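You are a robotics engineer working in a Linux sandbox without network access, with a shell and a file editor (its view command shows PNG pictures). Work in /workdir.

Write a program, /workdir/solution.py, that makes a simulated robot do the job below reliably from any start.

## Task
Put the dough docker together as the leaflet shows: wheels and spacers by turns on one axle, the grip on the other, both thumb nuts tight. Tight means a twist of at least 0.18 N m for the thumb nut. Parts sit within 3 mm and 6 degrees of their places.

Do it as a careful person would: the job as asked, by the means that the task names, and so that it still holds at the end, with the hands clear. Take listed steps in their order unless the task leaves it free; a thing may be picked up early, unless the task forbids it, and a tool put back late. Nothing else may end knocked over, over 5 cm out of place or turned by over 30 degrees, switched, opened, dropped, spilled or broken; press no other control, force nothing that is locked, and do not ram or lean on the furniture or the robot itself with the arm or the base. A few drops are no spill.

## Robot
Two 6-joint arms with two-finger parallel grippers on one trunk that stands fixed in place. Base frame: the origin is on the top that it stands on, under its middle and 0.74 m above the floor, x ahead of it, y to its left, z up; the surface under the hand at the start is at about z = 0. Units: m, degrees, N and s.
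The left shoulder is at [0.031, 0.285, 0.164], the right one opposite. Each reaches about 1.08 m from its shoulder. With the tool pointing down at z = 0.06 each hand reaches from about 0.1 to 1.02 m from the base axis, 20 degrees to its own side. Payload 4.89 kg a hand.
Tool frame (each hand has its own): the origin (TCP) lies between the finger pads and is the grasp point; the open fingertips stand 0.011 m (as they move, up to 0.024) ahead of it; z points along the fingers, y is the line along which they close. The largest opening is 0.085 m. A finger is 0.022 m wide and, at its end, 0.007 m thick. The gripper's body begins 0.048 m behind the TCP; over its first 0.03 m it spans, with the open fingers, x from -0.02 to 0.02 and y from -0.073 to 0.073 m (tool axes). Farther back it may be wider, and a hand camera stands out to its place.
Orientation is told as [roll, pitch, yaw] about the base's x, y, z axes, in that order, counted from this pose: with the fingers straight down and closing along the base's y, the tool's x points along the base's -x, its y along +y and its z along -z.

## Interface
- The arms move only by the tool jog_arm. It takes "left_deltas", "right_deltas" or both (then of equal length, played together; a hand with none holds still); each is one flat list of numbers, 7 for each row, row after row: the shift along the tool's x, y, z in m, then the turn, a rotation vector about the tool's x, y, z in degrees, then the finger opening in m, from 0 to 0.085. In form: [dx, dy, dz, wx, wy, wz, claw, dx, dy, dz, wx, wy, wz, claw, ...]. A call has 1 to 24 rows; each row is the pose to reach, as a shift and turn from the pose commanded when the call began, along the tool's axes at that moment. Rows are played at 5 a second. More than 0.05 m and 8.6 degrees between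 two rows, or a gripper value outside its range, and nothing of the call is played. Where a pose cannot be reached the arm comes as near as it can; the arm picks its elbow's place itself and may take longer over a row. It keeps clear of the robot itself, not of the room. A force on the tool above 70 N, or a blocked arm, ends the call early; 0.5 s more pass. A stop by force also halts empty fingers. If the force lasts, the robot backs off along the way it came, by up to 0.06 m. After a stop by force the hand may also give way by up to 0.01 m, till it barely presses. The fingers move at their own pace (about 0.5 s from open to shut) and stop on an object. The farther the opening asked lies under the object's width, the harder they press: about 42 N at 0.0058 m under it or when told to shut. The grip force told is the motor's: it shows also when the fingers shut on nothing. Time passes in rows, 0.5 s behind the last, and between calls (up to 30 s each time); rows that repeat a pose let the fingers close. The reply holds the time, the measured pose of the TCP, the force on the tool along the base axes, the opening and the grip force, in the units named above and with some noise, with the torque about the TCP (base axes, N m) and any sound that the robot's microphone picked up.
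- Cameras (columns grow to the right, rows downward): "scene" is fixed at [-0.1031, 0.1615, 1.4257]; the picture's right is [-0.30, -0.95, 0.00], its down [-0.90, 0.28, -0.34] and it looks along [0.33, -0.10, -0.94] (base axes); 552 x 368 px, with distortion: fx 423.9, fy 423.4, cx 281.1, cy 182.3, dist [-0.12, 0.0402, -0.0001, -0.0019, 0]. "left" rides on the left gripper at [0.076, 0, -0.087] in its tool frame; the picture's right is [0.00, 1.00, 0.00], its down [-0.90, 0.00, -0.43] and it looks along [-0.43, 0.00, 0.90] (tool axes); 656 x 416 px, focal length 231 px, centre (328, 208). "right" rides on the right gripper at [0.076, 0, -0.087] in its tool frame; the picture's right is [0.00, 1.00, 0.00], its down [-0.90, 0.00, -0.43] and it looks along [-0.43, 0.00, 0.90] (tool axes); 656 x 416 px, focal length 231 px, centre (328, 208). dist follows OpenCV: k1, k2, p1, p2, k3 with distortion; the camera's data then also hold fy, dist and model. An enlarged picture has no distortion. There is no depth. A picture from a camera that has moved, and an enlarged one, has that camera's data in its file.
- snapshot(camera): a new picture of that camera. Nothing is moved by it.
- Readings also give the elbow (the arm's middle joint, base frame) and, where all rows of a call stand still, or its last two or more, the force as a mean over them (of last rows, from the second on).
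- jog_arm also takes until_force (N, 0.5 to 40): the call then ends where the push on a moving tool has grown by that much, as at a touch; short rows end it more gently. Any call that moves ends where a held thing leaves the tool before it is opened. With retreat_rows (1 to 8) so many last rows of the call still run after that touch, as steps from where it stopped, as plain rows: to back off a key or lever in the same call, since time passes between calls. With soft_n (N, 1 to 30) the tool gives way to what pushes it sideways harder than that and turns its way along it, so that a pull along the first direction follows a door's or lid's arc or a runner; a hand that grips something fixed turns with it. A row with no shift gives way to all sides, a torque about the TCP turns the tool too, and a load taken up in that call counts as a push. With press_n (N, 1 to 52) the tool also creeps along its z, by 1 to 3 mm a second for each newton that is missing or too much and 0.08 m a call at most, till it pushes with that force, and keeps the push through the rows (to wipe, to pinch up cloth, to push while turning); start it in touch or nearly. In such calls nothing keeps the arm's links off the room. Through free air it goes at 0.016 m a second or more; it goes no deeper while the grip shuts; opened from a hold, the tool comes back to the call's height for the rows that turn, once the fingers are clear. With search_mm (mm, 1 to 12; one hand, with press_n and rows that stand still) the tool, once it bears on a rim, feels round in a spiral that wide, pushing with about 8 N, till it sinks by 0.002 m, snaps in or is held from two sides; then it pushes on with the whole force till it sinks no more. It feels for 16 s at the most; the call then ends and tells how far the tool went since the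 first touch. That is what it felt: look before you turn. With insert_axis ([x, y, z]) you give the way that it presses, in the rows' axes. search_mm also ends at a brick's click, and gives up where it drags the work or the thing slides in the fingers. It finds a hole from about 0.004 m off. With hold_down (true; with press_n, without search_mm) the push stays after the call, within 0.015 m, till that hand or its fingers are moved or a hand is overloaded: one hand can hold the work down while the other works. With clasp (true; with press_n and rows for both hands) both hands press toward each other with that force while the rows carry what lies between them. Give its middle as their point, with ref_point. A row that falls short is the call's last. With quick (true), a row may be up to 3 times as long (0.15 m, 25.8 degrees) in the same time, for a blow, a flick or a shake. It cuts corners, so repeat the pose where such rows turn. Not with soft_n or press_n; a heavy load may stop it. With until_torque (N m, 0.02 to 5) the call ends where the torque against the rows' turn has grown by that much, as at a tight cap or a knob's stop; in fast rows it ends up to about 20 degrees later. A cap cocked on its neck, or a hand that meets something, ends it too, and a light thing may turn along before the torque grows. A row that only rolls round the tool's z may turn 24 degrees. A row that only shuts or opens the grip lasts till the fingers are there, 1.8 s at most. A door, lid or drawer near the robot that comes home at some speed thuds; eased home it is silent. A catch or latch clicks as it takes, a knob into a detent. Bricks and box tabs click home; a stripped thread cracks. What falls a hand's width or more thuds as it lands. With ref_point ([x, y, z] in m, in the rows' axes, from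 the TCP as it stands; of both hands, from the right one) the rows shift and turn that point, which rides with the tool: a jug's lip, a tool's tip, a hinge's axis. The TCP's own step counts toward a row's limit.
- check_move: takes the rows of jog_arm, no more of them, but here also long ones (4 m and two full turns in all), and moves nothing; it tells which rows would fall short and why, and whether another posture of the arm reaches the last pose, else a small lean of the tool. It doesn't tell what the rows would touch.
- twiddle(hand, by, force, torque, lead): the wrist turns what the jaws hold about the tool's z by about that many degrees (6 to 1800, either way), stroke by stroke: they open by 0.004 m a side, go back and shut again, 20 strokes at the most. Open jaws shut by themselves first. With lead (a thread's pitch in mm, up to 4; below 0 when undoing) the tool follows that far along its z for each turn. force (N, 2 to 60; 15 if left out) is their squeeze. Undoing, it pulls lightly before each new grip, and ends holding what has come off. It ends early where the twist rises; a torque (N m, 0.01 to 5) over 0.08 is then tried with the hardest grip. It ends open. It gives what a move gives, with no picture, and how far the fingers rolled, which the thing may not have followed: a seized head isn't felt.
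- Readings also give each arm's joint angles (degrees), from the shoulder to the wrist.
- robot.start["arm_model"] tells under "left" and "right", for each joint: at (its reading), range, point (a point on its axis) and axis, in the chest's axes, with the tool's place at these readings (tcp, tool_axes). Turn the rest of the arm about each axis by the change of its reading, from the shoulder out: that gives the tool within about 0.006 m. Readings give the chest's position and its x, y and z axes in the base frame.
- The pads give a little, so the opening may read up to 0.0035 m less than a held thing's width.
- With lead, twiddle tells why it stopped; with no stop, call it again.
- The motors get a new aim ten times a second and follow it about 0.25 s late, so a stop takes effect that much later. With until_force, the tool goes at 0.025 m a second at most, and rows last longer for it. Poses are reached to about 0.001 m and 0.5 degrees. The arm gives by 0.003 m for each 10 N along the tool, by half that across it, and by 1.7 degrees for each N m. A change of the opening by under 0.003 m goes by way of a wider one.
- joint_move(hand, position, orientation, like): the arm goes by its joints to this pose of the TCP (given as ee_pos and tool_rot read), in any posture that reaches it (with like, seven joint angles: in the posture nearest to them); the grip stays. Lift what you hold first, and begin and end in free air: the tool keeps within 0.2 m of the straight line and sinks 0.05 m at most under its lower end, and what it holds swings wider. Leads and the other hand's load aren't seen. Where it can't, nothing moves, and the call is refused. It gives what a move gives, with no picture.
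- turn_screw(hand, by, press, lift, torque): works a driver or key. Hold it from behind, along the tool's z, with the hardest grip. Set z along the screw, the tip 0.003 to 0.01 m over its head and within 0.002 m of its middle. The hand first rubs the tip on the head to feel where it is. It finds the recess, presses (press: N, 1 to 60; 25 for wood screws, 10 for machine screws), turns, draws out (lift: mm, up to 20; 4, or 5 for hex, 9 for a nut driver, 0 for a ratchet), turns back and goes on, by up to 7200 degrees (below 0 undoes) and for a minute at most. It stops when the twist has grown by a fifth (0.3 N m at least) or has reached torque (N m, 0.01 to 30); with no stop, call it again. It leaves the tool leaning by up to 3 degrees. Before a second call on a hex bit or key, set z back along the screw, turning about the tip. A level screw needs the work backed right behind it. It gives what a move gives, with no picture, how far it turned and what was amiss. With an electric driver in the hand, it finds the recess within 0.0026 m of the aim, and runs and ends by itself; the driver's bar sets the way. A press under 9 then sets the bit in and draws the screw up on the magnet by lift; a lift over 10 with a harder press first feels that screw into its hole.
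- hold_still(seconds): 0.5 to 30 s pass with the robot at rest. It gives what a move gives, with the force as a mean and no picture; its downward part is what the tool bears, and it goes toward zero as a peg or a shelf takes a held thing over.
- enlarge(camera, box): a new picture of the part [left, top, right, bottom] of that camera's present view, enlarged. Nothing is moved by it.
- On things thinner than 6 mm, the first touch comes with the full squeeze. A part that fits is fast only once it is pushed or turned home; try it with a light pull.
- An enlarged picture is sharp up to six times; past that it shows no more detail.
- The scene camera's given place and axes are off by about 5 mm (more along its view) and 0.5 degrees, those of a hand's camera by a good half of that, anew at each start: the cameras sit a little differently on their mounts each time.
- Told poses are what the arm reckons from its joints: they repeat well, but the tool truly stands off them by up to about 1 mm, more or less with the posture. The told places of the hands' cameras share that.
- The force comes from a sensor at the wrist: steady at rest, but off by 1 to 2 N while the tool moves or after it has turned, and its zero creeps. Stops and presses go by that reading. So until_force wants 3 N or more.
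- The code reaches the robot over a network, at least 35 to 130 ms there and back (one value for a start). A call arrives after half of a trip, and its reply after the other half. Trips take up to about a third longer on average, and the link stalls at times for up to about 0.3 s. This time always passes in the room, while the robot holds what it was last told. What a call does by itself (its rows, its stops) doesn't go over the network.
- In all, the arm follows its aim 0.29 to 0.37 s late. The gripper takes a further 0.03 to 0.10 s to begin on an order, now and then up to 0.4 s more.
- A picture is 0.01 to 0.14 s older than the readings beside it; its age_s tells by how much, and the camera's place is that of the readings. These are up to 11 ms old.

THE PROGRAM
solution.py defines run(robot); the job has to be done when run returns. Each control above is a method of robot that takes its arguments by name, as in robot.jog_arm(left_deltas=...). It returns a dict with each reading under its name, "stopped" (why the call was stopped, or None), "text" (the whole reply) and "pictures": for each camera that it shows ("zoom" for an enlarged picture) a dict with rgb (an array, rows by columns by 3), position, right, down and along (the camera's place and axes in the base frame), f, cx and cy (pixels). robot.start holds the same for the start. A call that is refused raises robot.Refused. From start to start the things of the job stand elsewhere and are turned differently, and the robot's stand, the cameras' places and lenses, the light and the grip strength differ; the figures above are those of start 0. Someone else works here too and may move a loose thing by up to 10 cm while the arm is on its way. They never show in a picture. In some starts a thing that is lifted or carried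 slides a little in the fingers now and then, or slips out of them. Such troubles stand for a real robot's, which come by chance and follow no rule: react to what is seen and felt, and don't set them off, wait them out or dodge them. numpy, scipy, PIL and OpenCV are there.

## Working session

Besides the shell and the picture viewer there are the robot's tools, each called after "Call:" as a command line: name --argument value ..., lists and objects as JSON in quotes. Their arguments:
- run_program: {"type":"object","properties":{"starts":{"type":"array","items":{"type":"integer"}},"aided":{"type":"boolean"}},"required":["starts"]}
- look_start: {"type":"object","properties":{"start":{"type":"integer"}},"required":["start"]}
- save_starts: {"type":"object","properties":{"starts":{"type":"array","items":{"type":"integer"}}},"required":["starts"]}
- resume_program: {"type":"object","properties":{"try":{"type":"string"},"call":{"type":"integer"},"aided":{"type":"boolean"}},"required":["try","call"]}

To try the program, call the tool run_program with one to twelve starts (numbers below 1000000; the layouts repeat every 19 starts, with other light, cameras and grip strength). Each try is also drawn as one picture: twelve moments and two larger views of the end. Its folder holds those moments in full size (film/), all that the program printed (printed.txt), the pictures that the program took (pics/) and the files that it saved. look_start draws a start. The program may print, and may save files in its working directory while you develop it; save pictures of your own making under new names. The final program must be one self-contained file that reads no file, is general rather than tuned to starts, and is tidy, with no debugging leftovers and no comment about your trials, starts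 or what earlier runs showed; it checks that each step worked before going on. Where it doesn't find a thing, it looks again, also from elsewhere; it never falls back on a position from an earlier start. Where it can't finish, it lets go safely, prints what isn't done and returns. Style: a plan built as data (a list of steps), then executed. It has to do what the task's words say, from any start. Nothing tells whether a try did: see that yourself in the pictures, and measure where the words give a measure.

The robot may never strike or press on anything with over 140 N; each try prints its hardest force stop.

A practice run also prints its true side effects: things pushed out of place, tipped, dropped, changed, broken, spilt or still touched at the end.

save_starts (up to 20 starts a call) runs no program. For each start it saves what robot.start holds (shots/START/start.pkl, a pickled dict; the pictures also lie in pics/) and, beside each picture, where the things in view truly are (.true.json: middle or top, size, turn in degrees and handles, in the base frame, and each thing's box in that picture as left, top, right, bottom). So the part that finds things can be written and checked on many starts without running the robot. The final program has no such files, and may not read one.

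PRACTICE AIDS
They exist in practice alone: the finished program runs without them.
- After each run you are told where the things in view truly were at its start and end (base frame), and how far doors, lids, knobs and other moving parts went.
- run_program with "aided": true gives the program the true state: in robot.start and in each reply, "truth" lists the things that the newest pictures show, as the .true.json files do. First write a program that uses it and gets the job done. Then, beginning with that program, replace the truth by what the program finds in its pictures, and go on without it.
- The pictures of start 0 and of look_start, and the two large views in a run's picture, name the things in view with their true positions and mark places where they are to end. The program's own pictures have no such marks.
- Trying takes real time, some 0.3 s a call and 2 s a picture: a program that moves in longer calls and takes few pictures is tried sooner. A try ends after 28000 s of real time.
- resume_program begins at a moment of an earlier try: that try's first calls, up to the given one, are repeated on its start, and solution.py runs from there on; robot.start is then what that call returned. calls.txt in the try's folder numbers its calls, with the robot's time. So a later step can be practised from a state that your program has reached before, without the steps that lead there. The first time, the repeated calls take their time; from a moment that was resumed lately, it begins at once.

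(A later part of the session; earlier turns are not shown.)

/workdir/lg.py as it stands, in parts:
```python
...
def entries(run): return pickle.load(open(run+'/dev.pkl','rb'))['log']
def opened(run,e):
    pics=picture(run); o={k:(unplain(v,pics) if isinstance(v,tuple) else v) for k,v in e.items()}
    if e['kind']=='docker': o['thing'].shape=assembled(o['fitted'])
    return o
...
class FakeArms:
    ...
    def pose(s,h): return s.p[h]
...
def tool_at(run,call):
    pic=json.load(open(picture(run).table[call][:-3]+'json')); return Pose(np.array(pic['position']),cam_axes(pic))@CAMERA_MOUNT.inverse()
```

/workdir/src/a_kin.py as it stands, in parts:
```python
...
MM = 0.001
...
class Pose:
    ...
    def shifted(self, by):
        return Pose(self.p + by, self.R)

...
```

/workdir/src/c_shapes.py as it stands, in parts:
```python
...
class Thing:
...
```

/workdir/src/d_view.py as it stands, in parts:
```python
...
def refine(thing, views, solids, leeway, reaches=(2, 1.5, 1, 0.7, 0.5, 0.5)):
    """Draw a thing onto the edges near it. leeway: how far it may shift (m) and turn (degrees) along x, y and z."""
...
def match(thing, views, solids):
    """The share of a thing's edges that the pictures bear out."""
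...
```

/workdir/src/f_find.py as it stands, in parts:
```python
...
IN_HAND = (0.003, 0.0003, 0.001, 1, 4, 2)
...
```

View /workdir/tmp/m1.png

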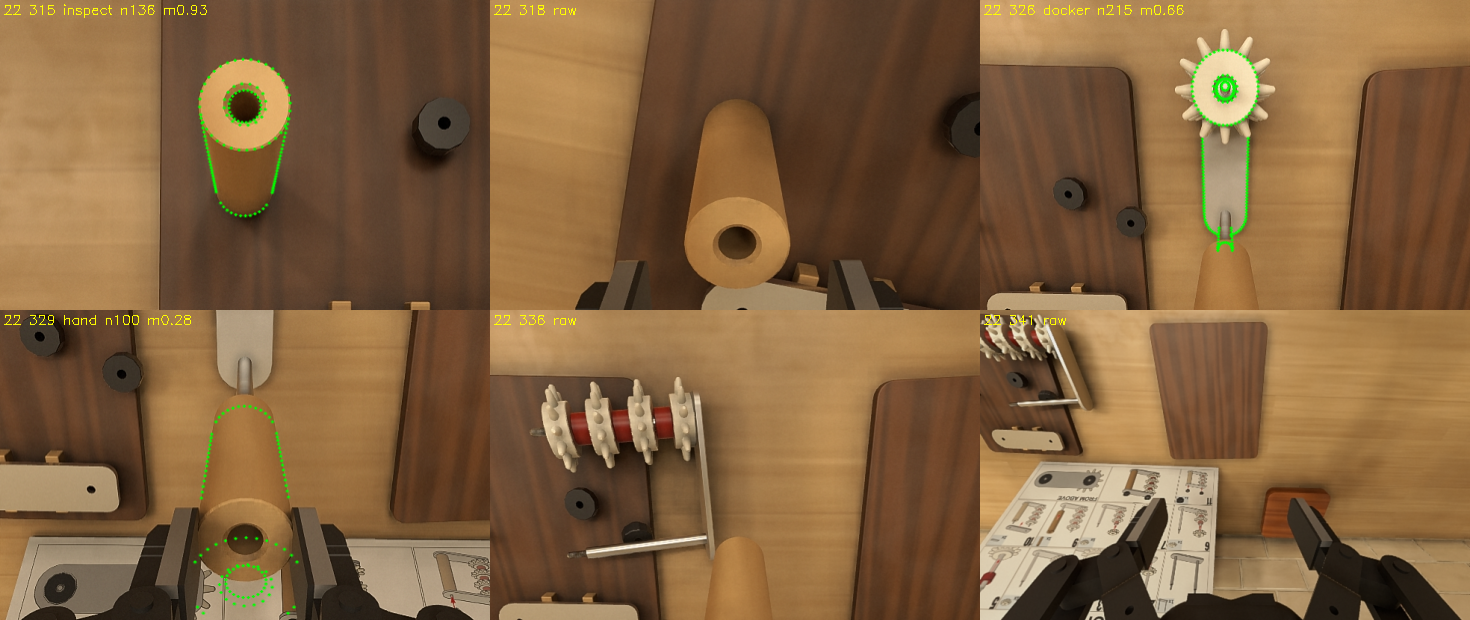

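```bash
cd /workdir && cat src/f_find.py src/d_view.py
```

```text
# ---------------------------------------------------------------- where exactly a thing is

CLEAR, SURE, LIKELY, GONE = 0.65, 0.45, 0.3, 0.15  # matches
LOOSE = (0.01, 0.01, 0.01, 15, 15, 15)
LEVEL = (0.01, 0.01, 0.01, 0.2, 0.2, 15)
ON_TABLE = (0.01, 0.01, 0.001, 0.15, 0.15, 15)
ON_AXLE = (0.0003, 0.0003, 0.005, 1, 1, 15)
IN_HAND = (0.003, 0.0003, 0.001, 1, 4, 2)


def tilted(tilts, spacing):
    """Rotations that lean z by each of the tilts, to sides about so many degrees apart on the sphere."""
    return [turn(heading(side), tilt) for tilt in tilts
            for side in np.linspace(0, 360, max(1, round(360 * np.sin(np.radians(tilt)) / spacing)), endpoint=False)]


def attitudes(thing, ends):
    """The rotations in which a thing like this may lie; a long, flat one may be turned by any of the ends."""
    shape = thing.shape
    if shape is WHEEL:
        return [R @ turn(UP, spin) for R in tilted((0, 15, 30), 14) for spin in range(0, 30, 6)]
    if shape is SPACER:
        return tilted(range(0, 91, 18), 20)
    if shape is NUT:
        return tilted(range(0, 181, 20), 22) + [turn(UP, spin) for spin in (10, 20)]
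    if shape is GRIP:
        lying = [turn(UP, spin) @ thing.pose.R for spin in range(-12, 13, 3)]
        return [np.eye(3)] + [R @ turn(np.cross(UP, R.T @ UP), tilt) for R in lying for tilt in (-7, 0, 7)]
    return [turn(UP, end + spin) @ thing.pose.R for end in ends for spin in np.arange(-6, 6.1, 1.5)]


def settle(thing, views, solids):
    """Refine a thing's pose; what is all but level is taken to be level."""
    if thing.shape.stands:
        return refine(Thing(thing.shape, upright(at_height(thing.pose.p, 0), bearing(thing.pose.R[:, 0]))), views, solids, ON_TABLE)
    thing = refine(thing, views, solids, LOOSE)
    for end in (UP, -UP):
        if angle(thing.axis, end) < 12:
            level = refine(Thing(thing.shape, Pose(thing.pose.p, swing(thing.axis, end) @ thing.pose.R)), views, solids, LEVEL)
            if match(level, views, solids) > match(thing, views, solids) - 0.07:
                return level
    return thing


def locate(thing, views, solids, span=0.009, ends=(0, 180)):
    """Search the pictures round a thing's supposed place, in all attitudes; returns it and how well it matches."""
    guesses = [thing] + [Thing(thing.shape, Pose(thing.pose.p, R)) for R in attitudes(thing, ends)]
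    step = max(span / 6, MM)
    shifts = grid(step, span, span, 0 if thing.shape.stands else span)
    guesses = [thing] + shortlist(guesses, shifts, views, solids, step / 2, len(guesses) // 4 + 5)
    found, score = best_match([settle(guess, views, solids) for guess in guesses[:6]], views, solids)
    if GONE < score < CLEAR:
        return best_match([found] + [settle(guess, views, solids) for guess in guesses[6:]], views, solids)
    return found, score


def best_match(things, views, solids):
    return max(((thing, match(thing, views, solids)) for thing in things), key=lambda entry: entry[1])


def locate_in_hand(held, view):
    """A held part as it now lies in the tool's axes, and how well that matches; it may have slid or swung between the pads."""
    views = [view.at_hand()]
    expected, score = best_match([refine(held, views, [], IN_HAND)], views, [])
    guesses = [Thing(held.shape, Pose(np.zeros(3), turn([0, 1, 0], tilt)) @ held.pose) for tilt in range(-32, 33, 4)]
    slid = [refine(found, views, [], IN_HAND) for guess in guesses[::2] for found in shortlist([guess], grid(1.5 * MM, 0.012, 0, 0.012), views, [], MM, 1)]
    other, other_score = best_match(slid, views, [])
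    return (other, other_score) if other_score > score + 0.08 else (expected, score)


def locate_on_axle(part, views, solids):
    """A part at its place on an axle or anywhere above it, and how well that matches."""
    spins = range(0, 30, 3) if part.shape.period == 30 else (0,)
    guesses = [Thing(part.shape, Pose(part.pose.p, turn(UP, spin) @ part.pose.R)) for spin in spins]
    rises = np.arange(-2 * MM, STUD_TOP - part.pose.p[2] + part.shape.height / 2, MM)[:, None] * UP
    found = shortlist(guesses, rises, views, solids, MM / 2, 3) + shortlist(guesses, rises[:5], views, solids, MM / 2, 2)
    return best_match([refine(guess, views, solids, ON_AXLE) for guess in found], views, solids)


# ---------------------------------------------------------------- what lies where on the table

CELL = 0.002
CHART = np.stack(np.meshgrid(CELL * np.arange(-10, 310), CELL * np.arange(-290, 310), indexing="ij"), axis=-1)


def chart_at(z):
    return np.dstack([CHART, np.full(CHART.shape[:2], z)])


def clear_pixels(view, solids):
    """Per pixel, whether the table is in sight there."""
    rows, columns = view.rgb.shape[:2]
    pixels = np.stack(np.meshgrid(np.arange(1.5, columns, 4), np.arange(1.5, rows, 4)), axis=-1)
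    rays = view.rays(pixels.reshape(-1, 2))
    ground = view.camera.p + rays * (view.camera.p[2] / np.maximum(-rays[:, 2:], 0.3))
    clear = (rays[:, 2] < -0.45) & ~hidden(ground, view.camera.p, [*view.screens, *solids])
    return cv2.resize(cv2.erode(clear.reshape(pixels.shape[:2]).astype(np.float32), np.ones((3, 3))), (columns, rows))


def peaks(score, least, count):
    """The cells of the highest separate peaks of a map."""
    cells = np.argwhere((score == ndimage.maximum_filter(score, 11)) & (score > least))
    return sorted(map(tuple, cells), key=lambda cell: -score[cell])[:count]


def apart(things, distance):
    """The things without those that lie near an earlier one, as seen from above."""
    kept = []
    for thing in things:
        if all(np.linalg.norm((thing.pose.p - other.pose.p)[:2]) > distance for other in kept):
            kept.append(thing)
    return kept


def disc(radius):
    return (np.hypot(*np.ogrid[-25:26, -25:26]) * CELL <= radius).astype(np.float32)


class Chart:
    """The table from above, put together from several views."""

    def __init__(self, views, solids):
        self.views = views
        self.clear = [clear_pixels(view, solids) for view in views]
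        self.redness, self.yellowness, self.brightness = np.moveaxis(self.tints(), -1, 0)
        self.spectra = {}

    def layers(self, z):
        """For each view, where a level plane lies in its picture, and how much the view counts there."""
        points = chart_at(z)
        for view, clear in zip(self.views, self.clear):
            pixels, sight = view.project(points), unit(view.camera.p - points)
            yield view, pixels, (lookup(clear, pixels) > 0.99) * sight[..., 2] ** 3

    def tints(self):
        """Redness, yellowness and brightness, each against the bare table's."""
        stack = []
        for view, pixels, weight in self.layers(0.018):
            red, green, blue = np.moveaxis(np.log(lookup(view.rgb, pixels) + 8.0), -1, 0)
            tint = np.dstack([red - green, green - blue, green]).astype(np.float32)
            seen = tint[weight > 0.25]
            if len(seen) > 2000:
                tint -= np.median(seen[seen[:, 1] >= np.median(seen[:, 1])], axis=0)
                stack.append(np.where(weight[..., None] > 0.25, tint, np.inf))
        stack = np.sort(stack, axis=0)
        count = np.isfinite(stack).sum(axis=0, keepdims=True)
        middle = sum(np.take_along_axis(stack, np.maximum(count - k, 0) // 2 % len(stack), axis=0)[0] for k in (0, 1)) / 2
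        return np.where(np.isfinite(middle), middle, 0)

    def spectrum(self, z):
        """The Fourier transform of the edges that the views agree on at a height."""
        if z not in self.spectra:
            total, weights = 0, 0.7
            for view, pixels, weight in self.layers(z):
                dy, dx = slopes(lookup(view.rgb.astype(np.float32), pixels), 0.9)
                weight = weight * cv2.erode((weight > 0).astype(np.uint8), np.ones((5, 5)))
                total, weights = total + edge_field(dx, dy, 2 * view.floor) * weight[..., None], weights + weight
            self.spectra[z] = fft.fft2((total @ [1, 1j] / weights).astype(np.complex64))
        return self.spectra[z]

    def blobs(self, shape, mask, inner, outer, count):
        """Small things, where a mask fills a disc and leaves a ring round it empty."""
        ring = disc(outer + 0.008) - disc(outer)
        score = cv2.filter2D(mask.astype(np.float32), -1, disc(inner) / disc(inner).sum() - ring / ring.sum())
        return [Thing(shape, upright([*CHART[cell], 0.013])) for cell in peaks(cv2.GaussianBlur(score, (0, 0), 1.5), 0.2, count)]

    def outlines(self, shape, attitudes, heights, rise, count):
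        """Things whose outline shows from above, in the given attitudes, with that outline so far over their origin."""
        best, choice = np.zeros(CHART.shape[:2]), np.zeros((*CHART.shape[:2], 2), int)
        for k, R in enumerate(attitudes):
            places, tangents = Thing(shape, Pose(np.zeros(3), R)).edges(100 * UP)
            level = np.abs(places[:, 2] - rise) < 0.003
            stamp = np.zeros(CHART.shape[:2], np.complex64)
            np.add.at(stamp, tuple(np.round(places[level, :2] / CELL).astype(int).T), -doubled(unit(tangents[level, :2])) @ [1, 1j])
            stamp = np.conj(fft.fft2(stamp)) / level.sum()
            for z in heights:
                score = fft.ifft2(self.spectrum(z) * stamp).real
                choice[score > best], best = (k, heights.index(z)), np.maximum(score, best)
        return [Thing(shape, Pose(np.r_[CHART[cell], heights[choice[cell][1]] - rise], attitudes[choice[cell][0]]))
                for cell in peaks(best, 0.12, count)]

    def candidates(self, shape, count):
        """Where things of a shape may be."""
        spins = [turn(UP, spin) for spin in range(0, 180, 3)]
        plain = (self.redness < -0.08) & (self.yellowness < -0.14)
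        if shape is WHEEL:
            return self.blobs(shape, plain & (self.brightness > -0.3), 0.02, 0.033, count)
        if shape is SPACER:
            return self.blobs(shape, (self.redness > 0.33) & (self.yellowness < 0.12), 0.009, 0.018, count)
        if shape is NUT:
            masks = (self.redness < -0.06) & (self.brightness < -0.25), (self.redness < 0.06) & (self.brightness < -0.55)
            return apart([blob for mask in masks for blob in self.blobs(shape, mask, 0.011, 0.019, count)], 0.006)
        if shape is GRIP:
            return (self.outlines(shape, [np.eye(3)], (0.103, 0.115), shape.height / 2, count)
                    + self.outlines(shape, [R @ turn([0, 1, 0], 90) for R in spins], (0.016, 0.028), 0, count))
        if shape is PLATE:
            return self.outlines(shape, spins, (0.005, 0.016, 0.028), shape.height / 2, count)
        if shape is BOARD:
            return self.outlines(shape, spins, (BOARD_TOP,), BOARD_TOP, count)
        on_top = self.outlines(PLATE, spins, (SHOULDER + PLATE.height,), PLATE.height / 2, count) if shape is not FRAME else []
        return [Thing(shape, Pose(at_height(found.pose.p, 0), found.pose.R))
                for found in self.outlines(FRAME, spins, (0.005,), BASE_TOP, count) + on_top]

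    def best_views(self, thing, solids):
        """The views that show a thing best."""
        def worth(view):
            return len(view.outline(thing, solids)[0]) * unit(view.camera.p - thing.pose.p)[2] / view.grain(thing.pose.p)
        return sorted(self.views, key=worth)[-4:]

    def find(self, shape, count, solids, ground):
        """Up to so many things of a shape with their matches, the surest first, that lie on the ground and clear of the solids."""
        def free(thing, solids, radius):
            return shape.stands or gap_to_solids(np.r_[thing.pose.p, radius][None], solids) > 0

        guesses = [guess for guess in self.candidates(shape, count + 2) if free(guess, solids, 2 * MM)]
        scores = dict(locate(guess, self.best_views(guess, solids), solids, 0.012) for guess in guesses)
        found = [thing for thing in sorted(scores, key=scores.get, reverse=True)
                 if scores[thing] > LIKELY and free(thing, solids, 2 * MM) and free(thing, ground, -2 * MM)]
        return [(thing, scores[thing]) for thing in apart(found, 0.9 * shape.size)[:count]]


def backdrop(points):
    """The leaflet and the wall behind it as solids, from the slanted plane on which most of the high points lie."""
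    points = points[(points[:, 2] > 0.02) & (points[:, 0] > 0.25)]
    best = points[:0]
    for corners in np.random.default_rng(0).choice(points, (400, 3)) if len(points) else []:
        normal = unit(np.cross(*(corners[1:] - corners[0])))
        near = points[np.abs((points - corners[0]) @ normal) < 0.004]
        if 0.2 < abs(normal[2]) < 0.85 and len(near) > len(best):
            best = near
    if len(best) < 20:
        raise Setback("the leaflet was not seen")
    middle = best.mean(axis=0)
    normal = np.linalg.svd(best - middle, full_matrices=False)[2][2]
    normal *= np.sign(normal[2])
    sideways = unit(np.cross(normal, UP))
    upward = np.cross(sideways, normal)
    face = Pose(middle - middle[2] / upward[2] * upward, np.column_stack([upward, sideways, normal]))
    low, high = np.percentile(face.into(best), [1, 99], axis=0) + [[-0.03], [0.03]]
    length = max(high[0], 0.33)
    return [Box(face, (0, low[1], -0.15), (length, high[1], 0)),
            Box(upright(at_height(face.out([length, 0, 0]), 0), bearing(upward)), (0.04, -2, 0), (1, 2, 2))]


# ---------------------------------------------------------------- pictures, and fitting a thing's edges to them

def lookup(image, pixels):
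    """The image's values at an array of pixel places."""
    rows = pixels.reshape(len(pixels), -1, 2).astype(np.float32)
    values = cv2.remap(image, rows, None, cv2.INTER_LINEAR, borderMode=cv2.BORDER_CONSTANT)
    return values.reshape(pixels.shape[:-1] + image.shape[2:])


def slopes(rgb, blur=1.0):
    """The slope of each colour channel along the columns and along the rows."""
    shades = np.log(rgb.astype(np.float32) + 20)
    shades -= 0.6 * shades.mean(axis=2, keepdims=True)  # colour tells more than brightness
    smooth = cv2.GaussianBlur(shades, (0, 0), blur)
    return [cv2.Sobel(smooth, cv2.CV_32F, *order, scale=1 / 8) for order in ((1, 0), (0, 1))]


def edge_field(du, dv, floor):
    """Per pixel, the doubled angle of the edge's normal as a vector, near 1 long on a clear edge."""
    uu, vv, uv = (du * du).sum(-1), (dv * dv).sum(-1), (du * dv).sum(-1)
    return np.stack([uu - vv, 2 * uv], axis=-1) / (uu + vv + floor ** 2)[..., None]


def doubled(normals):
    return np.stack([normals[:, 0] ** 2 - normals[:, 1] ** 2, 2 * normals[:, 0] * normals[:, 1]], axis=-1)


class View:
    """A picture from a hand's camera."""

    def __init__(self, picture, tool, mount, opening):
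        self.rgb, self.focus = picture["rgb"], picture["f"]
        self.centre = np.array([picture["cx"], picture["cy"]]) - 0.5
        self.tool, self.mount, self.opening, self.screens = tool, mount, opening, finger_boxes(tool, opening)
        self.du, self.dv = slopes(self.rgb)
        self.floor = 2.5 * float(np.median(np.sqrt((self.du ** 2 + self.dv ** 2).sum(-1)))) + 0.001
        self.field = edge_field(self.du, self.dv, self.floor)

    @property
    def camera(self):
        return self.tool @ self.mount

    def at_hand(self):
        """The same picture, told in the tool's axes."""
        view = copy.copy(self)
        view.tool, view.screens = ORIGIN, finger_boxes(ORIGIN, self.opening)
        return view

    def project(self, points):
        local = self.camera.into(points)
        return self.centre + self.focus * local[..., :2] / np.maximum(local[..., 2:], 1e-3)

    def rays(self, pixels):
        return unit(np.column_stack([(pixels - self.centre) / self.focus, np.ones(len(pixels))]) @ self.camera.R.T)

    def grain(self, point):
        """The size of a pixel at a point."""
        return max(self.camera.into(point)[2], 0.02) / self.focus

    def sees(self, points, solids=()):
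        pixels = self.project(points)
        seen = np.all((pixels > 2) & (pixels < np.array(self.rgb.shape[1::-1]) - 3), axis=-1)
        seen[seen] = ~hidden(points[seen], self.camera.p, [*self.screens, *solids])
        return seen

    def outline(self, thing, solids=()):
        """Places, pixels and pixel normals of a thing's edges, as far as they are in sight."""
        places, tangents = thing.edges(self.camera.p)
        seen = self.sees(places, solids)
        pixels = self.project(places[seen])
        along = unit(self.project(places[seen] + 1e-4 * tangents[seen]) - pixels)
        return places[seen], pixels, along[:, ::-1] * [1, -1]

    def nearest_edges(self, pixels, normals, reach):
        """How far along each normal the likeliest edge lies, in pixels, and how clear it is."""
        steps = np.linspace(-reach, reach, 2 * int(np.ceil(reach)) + 3)
        probes = pixels[:, None] + steps[:, None] * normals[:, None]
        du, dv = lookup(self.du, probes), lookup(self.dv, probes)
        nu, nv = normals.T[:, :, None, None]
        across, along = np.linalg.norm(du * nu + dv * nv, axis=-1), np.linalg.norm(du * nv - dv * nu, axis=-1)
        before, middle, after = across[:, :-2], across[:, 1:-1], across[:, 2:]
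        clear = np.maximum(across - 1.5 * along, 0)[:, 1:-1] * ((middle >= before) & (middle > after))
        offsets = steps[1:-1] + (steps[1] - steps[0]) * (before - after) / np.minimum(2 * (before + after - 2 * middle), -1e-9)
        best = (np.arange(len(pixels)), np.argmax(np.sqrt(clear) * np.exp(-(steps[1:-1] / reach) ** 2), axis=1))
        return np.clip(offsets[best], -reach, reach), clear[best] ** 2 / (clear[best] ** 2 + self.floor ** 2)


def nudged(pose, change):
    """A pose after a shift and a turn about its own origin (radians), both in the base's axes."""
    return Pose(pose.p + change[:3], Rot.from_rotvec(change[3:]).as_matrix() @ pose.R)


def refine(thing, views, solids, leeway, reaches=(2, 1.5, 1, 0.7, 0.5, 0.5)):
    """Draw a thing onto the edges near it. leeway: how far it may shift (m) and turn (degrees) along x, y and z."""
    stiffness = np.diag(1 / np.r_[leeway[:3], np.radians(leeway[3:])] ** 2)
    if not thing.shape.period:  # pictures tell nothing of a round thing's turn about its axis
        stiffness[3:, 3:] += 1e7 * np.outer(thing.axis, thing.axis)
    change = np.zeros(6)
    for reach in reaches:
        now = Thing(thing.shape, nudged(thing.pose, change))
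        normal, pull = stiffness.copy(), -stiffness @ change
        for view in views:
            places, pixels, normals = view.outline(now, solids)
            if len(places) < 8:
                continue
            grain, camera = view.grain(now.pose.p), view.camera
            span = max(reach * MM / grain, 1.5 + reach / 2)
            offsets, clear = view.nearest_edges(pixels, normals, span)
            local = camera.into(places)
            slope = np.column_stack([normals, -(normals * local[:, :2]).sum(1) / local[:, 2]])
            slope = (slope * view.focus / local[:, 2:]) @ camera.R.T
            rows = np.hstack([slope, np.cross(places - now.pose.p, slope)])
            weights = 0.2 * clear / (1 + (offsets / (0.5 * span)) ** 2) / (0.3 ** 2 + (0.15 * MM / grain) ** 2)
            normal += rows.T @ (rows * weights[:, None])
            pull += rows.T @ (offsets * weights)
        change = change + np.linalg.solve(normal, pull)
    return Thing(thing.shape, nudged(thing.pose, change))


def match(thing, views, solids):
    """The share of a thing's edges that the pictures bear out."""
    found = []
    for view in views:
        _, pixels, normals = view.outline(thing, solids)
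        if len(pixels):
            allowed = max(0.4 * MM / view.grain(thing.pose.p), 0.8)
            offsets, clear = view.nearest_edges(pixels, normals, 1.5 * allowed + 0.5)
            found.extend(clear * (np.abs(offsets) < allowed))
    return sum(found) / max(len(found), 30)


def shortlist(guesses, shifts, views, solids, blur, keep):
    """The few best of the guessed poses, which share one place, each at the best of the given shifts."""
    place = guesses[0].pose.p
    scores, counts = np.zeros((len(guesses), len(shifts))), np.zeros(len(guesses))
    for view in views:
        spread = max(blur / view.grain(place), 0.6)
        field = cv2.GaussianBlur(view.field, (0, 0), spread)
        moves = np.clip((view.project(place + shifts) - view.project(place)) / (2 * spread), -40, 40)
        low, high = np.floor(moves.min(axis=0)), np.ceil(moves.max(axis=0))
        offsets = 2 * spread * np.stack(np.meshgrid(*map(np.arange, low, high + 1)), axis=-1)
        for k, guess in enumerate(guesses):
            _, pixels, normals = view.outline(guess, solids)
            thin = slice(None, None, len(pixels) // 80 + 1)
            if len(pixels):
                found = lookup(field, pixels[thin] + offsets[:, :, None])
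                scores[k] += lookup(np.tensordot(found, doubled(normals[thin]).astype(np.float32)), moves - low)
                counts[k] += len(pixels[thin])
    order = np.argsort(-scores.max(axis=1) / np.maximum(counts, 20))[:keep]
    return [Thing(guesses[k].shape, guesses[k].pose.shifted(shifts[scores[k].argmax()])) for k in order]


def grid(step, *spans):
    """All shifts up to the spans along x, y and z."""
    return np.stack(np.meshgrid(*[step * np.arange(-round(span / step), round(span / step) + 1) for span in spans]), axis=-1).reshape(-1, 3)
```

```bash
cd /workdir && grep -h "in hand" runs/0[12]*/log.txt | python3 -c "
import sys,re,numpy as np
R=[]
for l in sys.stdin:
    n=[float(x) for x in re.findall(r'-?\d+\.\d*',l.split('shift')[1])]
    R.append(n)
R=np.array(R); print(len(R))
d=np.linalg.norm(R[:,:3],axis=1); a=np.linalg.norm(R[:,3:6],axis=1)
for r in R[(d>2.5)|(a>5)|(R[:,6]<.5)]: print(r)
"; grep -l "in hand" runs/0[12]*/log.txt | wc -l
```

```text
261
[ 0.3  -0.3  -2.5  -6.4   0.    1.3   0.64]
[ 0.6 -0.4  2.4 -0.1 -0.3  0.1  0.8]
[-0.3   0.2  -2.    5.7   0.4  -0.7   0.65]
[-0.1   0.3  -2.7  -0.2   2.3   0.1   0.89]
[ 2.6   0.7  -0.1  -0.3   1.7  -0.5   0.95]
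[-0.1  -0.    0.1   0.1  -0.4  -0.    0.28]
[-0.8  -0.3  -2.4  -0.2  -0.    0.1   0.92]
29
```

```bash
cd /workdir && cat > t30.py <<'E'
from lg import *
run='runs/024_start122'; L=entries(run)
e=[e for e in L if e['call']==329][0]; o=opened(run,e); v=o['views'][0]; held=o['before']
print(held.pose.p*1000, held.axis)
print([ (t['name'],t['centre'],t['tilt']) for t in e['truth'] if 'grip' in t['name'] or 'frame' in t['name']])
T=tool_at(run,329); print(T.p*1000, (T@held.pose).p*1000)
for dz in range(-4,26,2):
    g=Thing(held.shape,held.pose.shifted([0,0,dz*MM])); f=refine(g,[v],[],IN_HAND); print(dz,(f.pose.p-held.pose.p)*1000,round(match(f,[v],[]),2))
E
python3 t30.py
```

```text
[ 0.59  0.05 49.43] [-0.01 -0.   -1.  ]
[('docker frame', [0.308, -0.039, 0.063], 0), ('wooden grip', [0.357, -0.039, 0.169], 1)]
[357.29 -37.79 236.35] [357.43 -37.82 186.91]
-4 [-0.54 -0.03 -4.16] 0.33
-2 [-0.15 -0.   -2.07] 0.31
0 [-0.09 -0.01  0.12] 0.28
2 [-0.11 -0.01  1.81] 0.3
4 [-0.02 -0.01  4.6 ] 0.29
6 [-0.1  -0.02  6.06] 0.31
8 [ 0.42 -0.03  9.02] 0.34
10 [ 0.34 -0.03 11.07] 0.39
12 [ 0.15 -0.04 12.68] 0.37
14 [ 0.34 -0.02 15.25] 0.41
16 [ 0.11 -0.05 16.54] 0.4
18 [ 0.1  -0.04 18.64] 0.8
20 [-0.04 -0.04 18.94] 0.79
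22 [-0.17 -0.05 19.26] 0.74
24 [-0.52 -0.05 22.61] 0.41
```

```bash
cd /workdir && grep -n "" runs/024_start127/log.txt | sed -n '78,130p' | cut -c1-260; grep -n -B4 -A8 "fell short" runs/024_start99/log.txt | cut -c1-260; sed -n 120,140p runs/024_start99/calls.txt
```

```text
78:[325 446s] inspect right side plate [ 445.3 -228.3   27. ] tilt 0 yaw -88.9 m 0.87 err [ 0.3  0.7 -0. ] ttilt 0
79:[333 457s] took right lean 0 from vertical 0 opening 40.0 grip 30.4
80:[336 460s] docker 1 [182.3   2.    1.3] yaw 170.5 n 242 m 0.70 err [ 0.3 -0.   0.8] ttilt 0
81:[338 463s] STOP stopped in row 8 (right hand): the held thing left the tool; the commanded pose is now the measured one
82:[338 463s] >>> slide on: side plate, axles, 109 mm up: the right hand did not arrive: stopped in row 8 (right hand): the held thing left the tool; the commanded pose is now the measured one
83:[380 502s] stock False do(182,2,1) si(226,134,10) nu(315,-251,20) nu(377,-162,20)
84:[420 561s] stock False do(182,2,1) si(225,135,15) nu(315,-251,20) nu(377,-162,20)
85:[425 599s] docker 1 [182.3   2.    1.3] yaw 170.5 n 68 m 0.65 err [ 0.3 -0.   0.8] ttilt 0
86:[425 599s] on axle [ 0.1 -0.1  7.5] tilt 0.4 m 0.11
87:[428 602s] docker 2 [181.8   1.7   0.2] yaw 170.5 n 108 m 0.69 err [-0.2 -0.3 -0.3] ttilt 0
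88:[428 602s] on axle [0.1 0.  6.4] tilt 0.8 m 0.08
89:[431 605s] docker 3 [181.8   1.7   0.2] yaw 170.5 n 26 m 0.28 err [-0.2 -0.3 -0.3] ttilt 0
90:[431 605s] on axle [ 0.2 -0.2  9.5] tilt 0.1 m 0.11
91:[438 610s] inspect left side plate [224.4 134.9  14.4] tilt 10 yaw -165.9 m 0.91 err [ 0.4 -0.1  0.4] ttilt 10
92:[446 620s] took left lean 0 from vertical 10 opening 40.0 grip 30.6
93:[449 623s] docker 1 [181.7   1.8   0.2] yaw 170.4 n 209 m 0.71 err [-0.3 -0.2 -0.3] ttilt 0
94:[451 625s] STOP stopped in row 7 (left hand): the held thing left the tool; the commanded pose is now the measured one
95:[451 625s] >>> slide on: side plate, axles, 109 mm up: the left hand did not arrive: stopped in row 7 (left hand): the held thing left the tool; the commanded pose is now the measured one
96:[489 660s] stock False do(182,2,0) si(202,41,12) nu(377,-162,20) nu(315,-251,20)
97:[529 718s] stock False do(182,2,0) si(201,41,12) nu(314,-251,20) nu(377,-163,20)
98:[534 757s] docker 1 [181.7   1.8   0.2] yaw 170.4 n 57 m 0.40 err [-0.3 -0.2 -0.3] ttilt 0
99:[534 757s] on axle [-0.3 -0.   6. ] tilt 0.2 m 0.11
100:[537 759s] docker 2 [181.6   1.7  -0.4] yaw 170.5 n 119 m 0.68 err [-0.4 -0.3 -0.9] ttilt 0
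101:[537 759s] on axle [ 0.  -0.2  6.3] tilt 1.0 m 0.12
102:[540 762s] docker 3 [181.6   1.7  -0.4] yaw 170.5 n 56 m 0.46 err [-0.4 -0.3 -0.9] ttilt 0
103:[540 762s] on axle [-0.1 -0.2  6.6] tilt 1.0 m 0.09
104:[547 769s] inspect left side plate [201.2  40.9  11.5] tilt 3 yaw -132.7 m 0.80 err [ 0.2 -0.1  0.5] ttilt 4
105:[554 777s] inspect left side plate [201.2  40.8  11.4] tilt 3 yaw -132.7 m 0.79 err [ 0.2 -0.2  0.4] ttilt 4
106:[561 783s] inspect left side plate [201.2  40.8  11.5] tilt 3 yaw -132.7 m 0.80 err [ 0.2 -0.2  0.5] ttilt 4
107:[568 789s] inspect left side plate [201.2  40.6  12. ] tilt 3 yaw -132.7 m 0.84 err [ 0.2 -0.4  1. ] ttilt 4
108:[568 789s] >>> slide on: side plate, axles, 109 mm up: no way to take a side plate
109:[575 796s] inspect left side plate [201.2  40.7  12. ] tilt 4 yaw -132.7 m 0.82 err [ 0.2 -0.3  1. ] ttilt 4
110:[582 804s] inspect left side plate [201.2  40.5  12. ] tilt 3 yaw -132.7 m 0.84 err [ 0.2 -0.5  1. ] ttilt 4
111:[589 811s] inspect left side plate [201.3  40.8  11.5] tilt 3 yaw -132.7 m 0.81 err [ 0.3 -0.2  0.5] ttilt 4
112:[596 818s] inspect left side plate [201.3  40.7  12.2] tilt 3 yaw -132.7 m 0.82 err [ 0.3 -0.3  1.2] ttilt 4
113:[596 818s] >>> slide on: side plate, axles, 109 mm up: no way to take a side plate
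114:[603 824s] inspect left side plate [201.   40.8  12.4] tilt 3 yaw -132.7 m 0.80 err [ 0.  -0.2  1.4] ttilt 4
115:[610 832s] inspect left side plate [201.3  40.9  11.9] tilt 3 yaw -132.7 m 0.82 err [ 0.3 -0.1  0.9] ttilt 4
116:[617 839s] inspect left side plate [201.2  40.9  11.7] tilt 3 yaw -132.7 m 0.80 err [ 0.2 -0.1  0.7] ttilt 4
117:[624 845s] inspect left side plate [201.1  40.5  12. ] tilt 3 yaw -132.7 m 0.82 err [ 0.1 -0.5  1. ] ttilt 4
118:[624 845s] >>> slide on: side plate, axles, 109 mm up: no way to take a side plate
119:[631 853s] inspect left side plate [201.3  40.8  11.6] tilt 3 yaw -132.7 m 0.80 err [ 0.3 -0.2  0.6] ttilt 4
120:[638 860s] inspect left side plate [201.3  40.8  11.6] tilt 3 yaw -132.7 m 0.80 err [ 0.3 -0.2  0.6] ttilt 4
121:[645 867s] inspect left side plate [201.4  40.5  11.8] tilt 3 yaw -132.7 m 0.82 err [ 0.4 -0.5  0.8] ttilt 4
122:[652 874s] inspect left side plate [201.2  41.1  11.6] tilt 3 yaw -132.8 m 0.74 err [0.2 0.1 0.6] ttilt 4
123:[652 874s] >>> slide on: side plate, axles, 109 mm up: no way to take a side plate
124:[654 880s] >>> NOT done, slide on: side plate, axles, 109 mm up
125:[654 880s] >>> NOT done, screw on: nut, wheel axle, 114 mm up
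126:[654 880s] >>> NOT done, screw on: nut, grip axle, 114 mm up
127:[654 880s] >>> end after 8 steps; sim 880 cpu 364 real 1430 mem 580
30-[129 198s] took right lean 0 from vertical 0 opening 21.6 grip 25.9
31-[131 202s] SOUND heard thud
32-[131 202s] STOP stopped in row 7 (right hand): the held thing left the tool; the commanded pose is now the measured one
33-[131 202s] >>> slide on: spacer, wheel axle, 50 mm up: the right hand did not arrive: stopped in row 7 (right hand): the held thing left the tool; the commanded pose is now the measured one
34:[133 206s] >>> slide on: spacer, wheel axle, 50 mm up: the right hand did not arrive: it fell short
35-[171 243s] stock True do(445,35,1) gr(357,-223,65) si(440,-152,28) wh(335,384,11) wh(207,348,17) sp(347,-19,8) sp(119,-79,8) nu(350,-127,20) nu(297,-90,21)
36-[174 276s] docker 1 [444.1  35.9   0.6] yaw 94.8 n 222 m 0.70 err [-0.9 -0.1  0.1] ttilt 0
37-[174 276s] on axle [ 0.  0. -2.] tilt 0.2 m 0.08
38-[177 280s] docker 2 [444.6  36.    0.2] yaw 95.0 n 211 m 0.58 err [-0.4 -0.  -0.3] ttilt 0
39-[177 280s] on axle [ 0.1  0.1 -3. ] tilt 0.3 m 0.11
40-[180 283s] docker 3 [445.   36.1   0. ] yaw 94.7 n 208 m 0.68 err [ 0.   0.1 -0.5] ttilt 0
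41-[180 283s] on axle [ 0.   0.1 -2.8] tilt 0.4 m 0.11
42-[187 290s] inspect right spacer [347.8 -18.4   6.8] tilt 0 yaw -0.2 m 0.91 err [-0.2  0.6 -0.2] ttilt 0
120 187.8 s jog_arm
121 187.8 s enlarge
122 188.9 s check_move
123 190.7 s jog_arm
124 190.8 s enlarge
125 192.1 s jog_arm
126 194.1 s jog_arm
127 195.2 s jog_arm
128 196.4 s jog_arm
129 198.4 s jog_arm
130 199.5 s check_move
131 201.5 s jog_arm
132 201.7 s check_move
133 206.0 s jog_arm
134 206.2 s check_move
135 208.7 s jog_arm
136 208.8 s snapshot
137 209.0 s check_move
138 211.8 s jog_arm
139 211.8 s snapshot
140 212.0 s check_move
```

View /workdir/runs/024_start127/film.png

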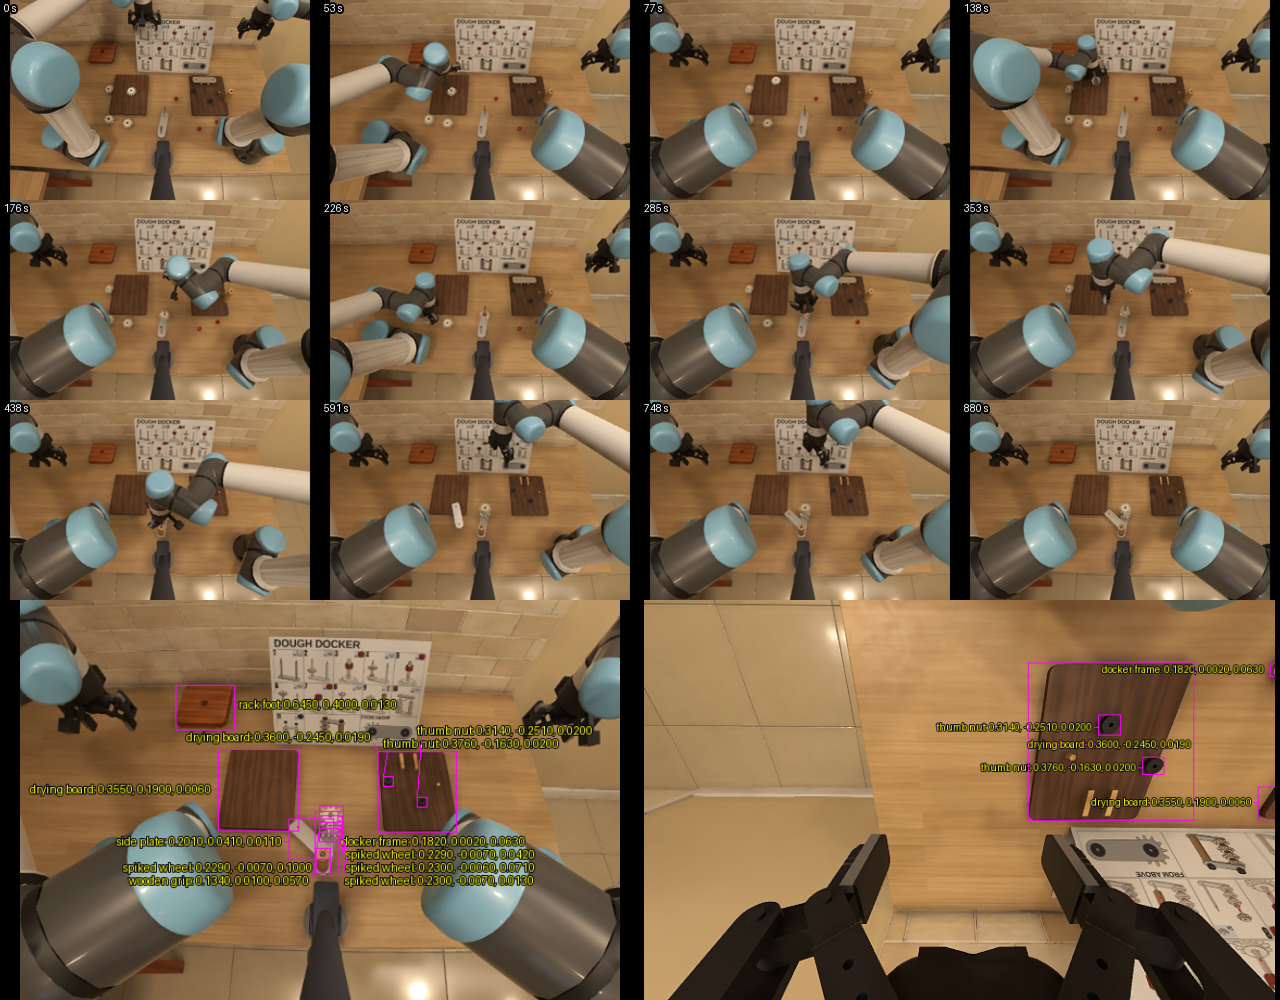

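```bash
cd /workdir && sed -n '333,340p;446,453p' runs/024_start127/calls.txt; python3 lg.py 024_127:325,328,336,438,441,449; cat src/c_shapes.py | sed -n 60,160p
```

```text
333 456.7 s jog_arm
334 457.6 s check_move
335 460.4 s jog_arm
336 460.4 s enlarge
337 460.9 s check_move
338 463.2 s jog_arm
339 464.4 s jog_arm
340 465.6 s jog_arm
446 619.9 s jog_arm
447 621.0 s check_move
448 622.8 s jog_arm
449 622.9 s enlarge
450 623.4 s check_move
451 625.4 s jog_arm
452 625.5 s check_move
453 627.9 s jog_arm

    def solids(self):
        return [replace(solid, pose=self.pose @ solid.pose) for solid in self.shape.solids + self.shape.fringe]

    def edges(self, eye):
        """Places and tangents of the edges that show from a point."""
        eye = self.pose.into(eye)
        rims = np.vstack(self.shape.rims)
        rims = rims[np.einsum("nij,nj->ni", rims[:, 2:], unit(eye - rims[:, 0])).max(axis=1) > 0.08]
        places, tangents = [rims[:, 0]], [rims[:, 1]]
        if self.shape.tubes:
            tubes = np.vstack(self.shape.tubes)
            tubes = tubes[np.linalg.norm(np.cross(unit(eye - tubes[:, :3]), tubes[:, 3:6]), axis=1) > 0.25]
            centre, along, radius, taper = np.split(tubes, [3, 6, 7], axis=1)
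            across = np.cross(along, eye - centre)
            sine = radius / np.linalg.norm(across, axis=1, keepdims=True)
            for side in (-1, 1):
                normal = sine * np.cross(unit(across), along) + side * np.sqrt(np.abs(1 - sine ** 2)) * unit(across)
                places.append(centre + radius * normal)
                tangents.append(along + taper * normal)
        places, tangents = np.vstack(places), np.vstack(tangents)
        shown = ~hidden(places, eye, self.shape.solids)
        return self.pose.out(places[shown]), tangents[shown] @ self.pose.R.T


def hidden(points, eye, solids):
    """Which of the points lie behind one of the solids."""
    behind = np.zeros(len(points), bool)
    if len(points):
        points = points + 0.002 * unit(eye - points)
        middle = points.mean(axis=0)
        spread, sight = np.linalg.norm(points - middle, axis=1).max(), eye - middle
        for solid in solids:
            centre, radius = solid.ball
            nearest = middle + np.clip((centre - middle) @ sight / (sight @ sight), 0, 1) * sight - centre
            if nearest @ nearest < (radius + spread) ** 2:
                behind |= solid.hides(points, eye)
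    return behind


def bore(half):
    """The rims of the chamfered hole in a part that slides on an axle."""
    return both_ends(arc(6.85 * MM), half, hole=True, count=16) + both_ends(arc(5.3 * MM), half - 1.5 * MM, hole=True, count=24)


def side_outline(half):
    """The outline of the frame's base and of the side plate: square at the wheels, round at the grip."""
    corners = [arc(half - 10 * MM, -58 * MM, y * MM, start, start + 90, 6) for y, start in ((10, 90), (-10, 180))]
    return np.vstack([arc(half, AXLE_X, 0, -90, 90, 12), *corners])


AXLE_X, BASE_TOP, SHOULDER, STUD_TOP, BOARD_TOP = 48 * MM, 5 * MM, 109 * MM, 125 * MM, 12 * MM
AXLES = {"wheel axle": np.array([-AXLE_X, 0, 0]), "grip axle": np.array([AXLE_X, 0, 0])}
BOARD_OUTLINE = np.vstack([arc(15 * MM, x * 85 * MM, y * 110 * MM, 90 * k, 90 * k + 90, 6)
                           for k, (x, y) in enumerate([(1, 1), (-1, 1), (-1, -1), (1, -1)])])
SPIKES = [heading(30 * k) for k in range(12)]

WHEEL = Shape(
    "wheel", 30 * MM, 16 * MM, width=57 * MM, period=30,
    rims=both_ends(arc(18.95 * MM), 7.4 * MM) + bore(8 * MM) + [np.array([[29.6 * MM * way, np.cross(UP, way), UP, -UP] for way in SPIKES])],
    tubes=[tube(20 * MM * way, 28 * MM * way, 3.3 * MM, 1.95 * MM, 3) for way in SPIKES],
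    solids=[Cylinder(ORIGIN, 19 * MM, -8 * MM, 8 * MM)], fringe=[Cylinder(ORIGIN, 29.5 * MM, -2.5 * MM, 2.5 * MM)])
SPACER = Shape(
    "spacer", 13 * MM, 13 * MM, width=21.4 * MM,
    rims=both_ends(arc(10.8 * MM), 6.3 * MM) + bore(6.5 * MM), tubes=[tube(-6 * MM * UP, 6 * MM * UP, 10.9 * MM)],
    solids=[Cylinder(ORIGIN, 11 * MM, -6.5 * MM, 6.5 * MM)])
GRIP = Shape(
    "grip", 54 * MM, 103 * MM, width=29 * MM,
    rims=both_ends(arc(14.85 * MM), 51.25 * MM, count=36) + bore(51.5 * MM), tubes=[tube(-50 * MM * UP, 50 * MM * UP, 14.95 * MM, count=24)],
    solids=[Cylinder(ORIGIN, 15 * MM, -51.5 * MM, 51.5 * MM)])
NUT = Shape(
    "nut", 16 * MM, 16 * MM, width=26.4 * MM, period=30,
    rims=[rim(arc(13.25 * MM, sides=12), 7.8 * MM), rim(arc(13.45 * MM, sides=12), -1.3 * MM, -1),
          rim(arc(7.6 * MM), -8 * MM, -1, count=24), *both_ends(arc(3.25 * MM), 8 * MM, hole=True, count=20)],
    tubes=[tube(-0.5 * MM * UP, 7 * MM * UP, 13.3 * MM, count=4), tube(-7.5 * MM * UP, -2.5 * MM * UP, 7.6 * MM, count=4)],
    solids=[Cylinder(ORIGIN, 13.6 * MM, -1.5 * MM, 8 * MM), Cylinder(ORIGIN, 7.7 * MM, -8 * MM, 0)])
PLATE = Shape(
    "side plate", 70 * MM, 5 * MM, width=40 * MM, period=360,
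    rims=[rim(side_outline(20.1 * MM), 2.4 * MM, count=120)]
    + [rim(arc(3.2 * MM, x), 2.3 * MM, hole=True, count=16) for x in (-AXLE_X, AXLE_X)],
    tubes=[], solids=[Box(ORIGIN, (-68 * MM, -20 * MM, -2.5 * MM), (68 * MM, 20 * MM, 2.5 * MM))])
FRAME = Shape(
    "frame", 70 * MM, STUD_TOP, period=360, stands=True,
    rims=[rim(side_outline(19.7 * MM), 4.8 * MM, count=120)]
    + [rim(arc(radius, foot[0]), z, count=count) for foot in AXLES.values()
       for radius, z, count in ((5 * MM, SHOULDER - MM, 20), (2 * MM, STUD_TOP, 12))],
    tubes=[tube(foot + low * UP, foot + high * UP, radius, count=count) for foot in AXLES.values()
           for low, high, radius, count in ((BASE_TOP, SHOULDER - MM, 5 * MM, 12), (SHOULDER, STUD_TOP - MM, 3 * MM, 4))],
    solids=[Box(ORIGIN, (-68 * MM, -20 * MM, 0), (68 * MM, 20 * MM, BASE_TOP))]
    + [Cylinder(upright(foot), radius, 0, top) for foot in AXLES.values() for radius, top in ((5 * MM, SHOULDER), (3 * MM, STUD_TOP))])
BOARD = Shape(
    "board", 160 * MM, BOARD_TOP, period=180, stands=True, rims=[rim(BOARD_OUTLINE, BOARD_TOP, count=160)], tubes=[],
    solids=[Box(ORIGIN, (-100 * MM, -125 * MM, 0), (100 * MM, 125 * MM, BOARD_TOP))])
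PEG_BOARD = replace(  # the board that has a peg, and two rails for the side plate
    BOARD, period=360, fringe=[Cylinder(upright([55 * MM, 0, 0]), 5.5 * MM, 0, 37 * MM)]
    + [Box(upright([x * MM, 85 * MM, 0]), (-5 * MM, -27 * MM, 0), (5 * MM, 27 * MM, 24 * MM)) for x in (-35, 5)])
OPEN_FINGERS = Shape(
    "fingers", 60 * MM, 0, period=360, tubes=[], solids=[],
    rims=[straight(np.multiply(start, [MM, side * MM, MM]), np.multiply(end, [MM, side * MM, MM]), count) for side in (-1, 1)
          for start, end, count in (((5, 42.6, 10.44), (-6, 42.6, 10.44), 12), ((-10.7, 42.6, 5), (-10.7, 42.6, -25), 16),
                                    ((9.7, 44, 9.0), (9.7, 49, 9.0), 12))])
```

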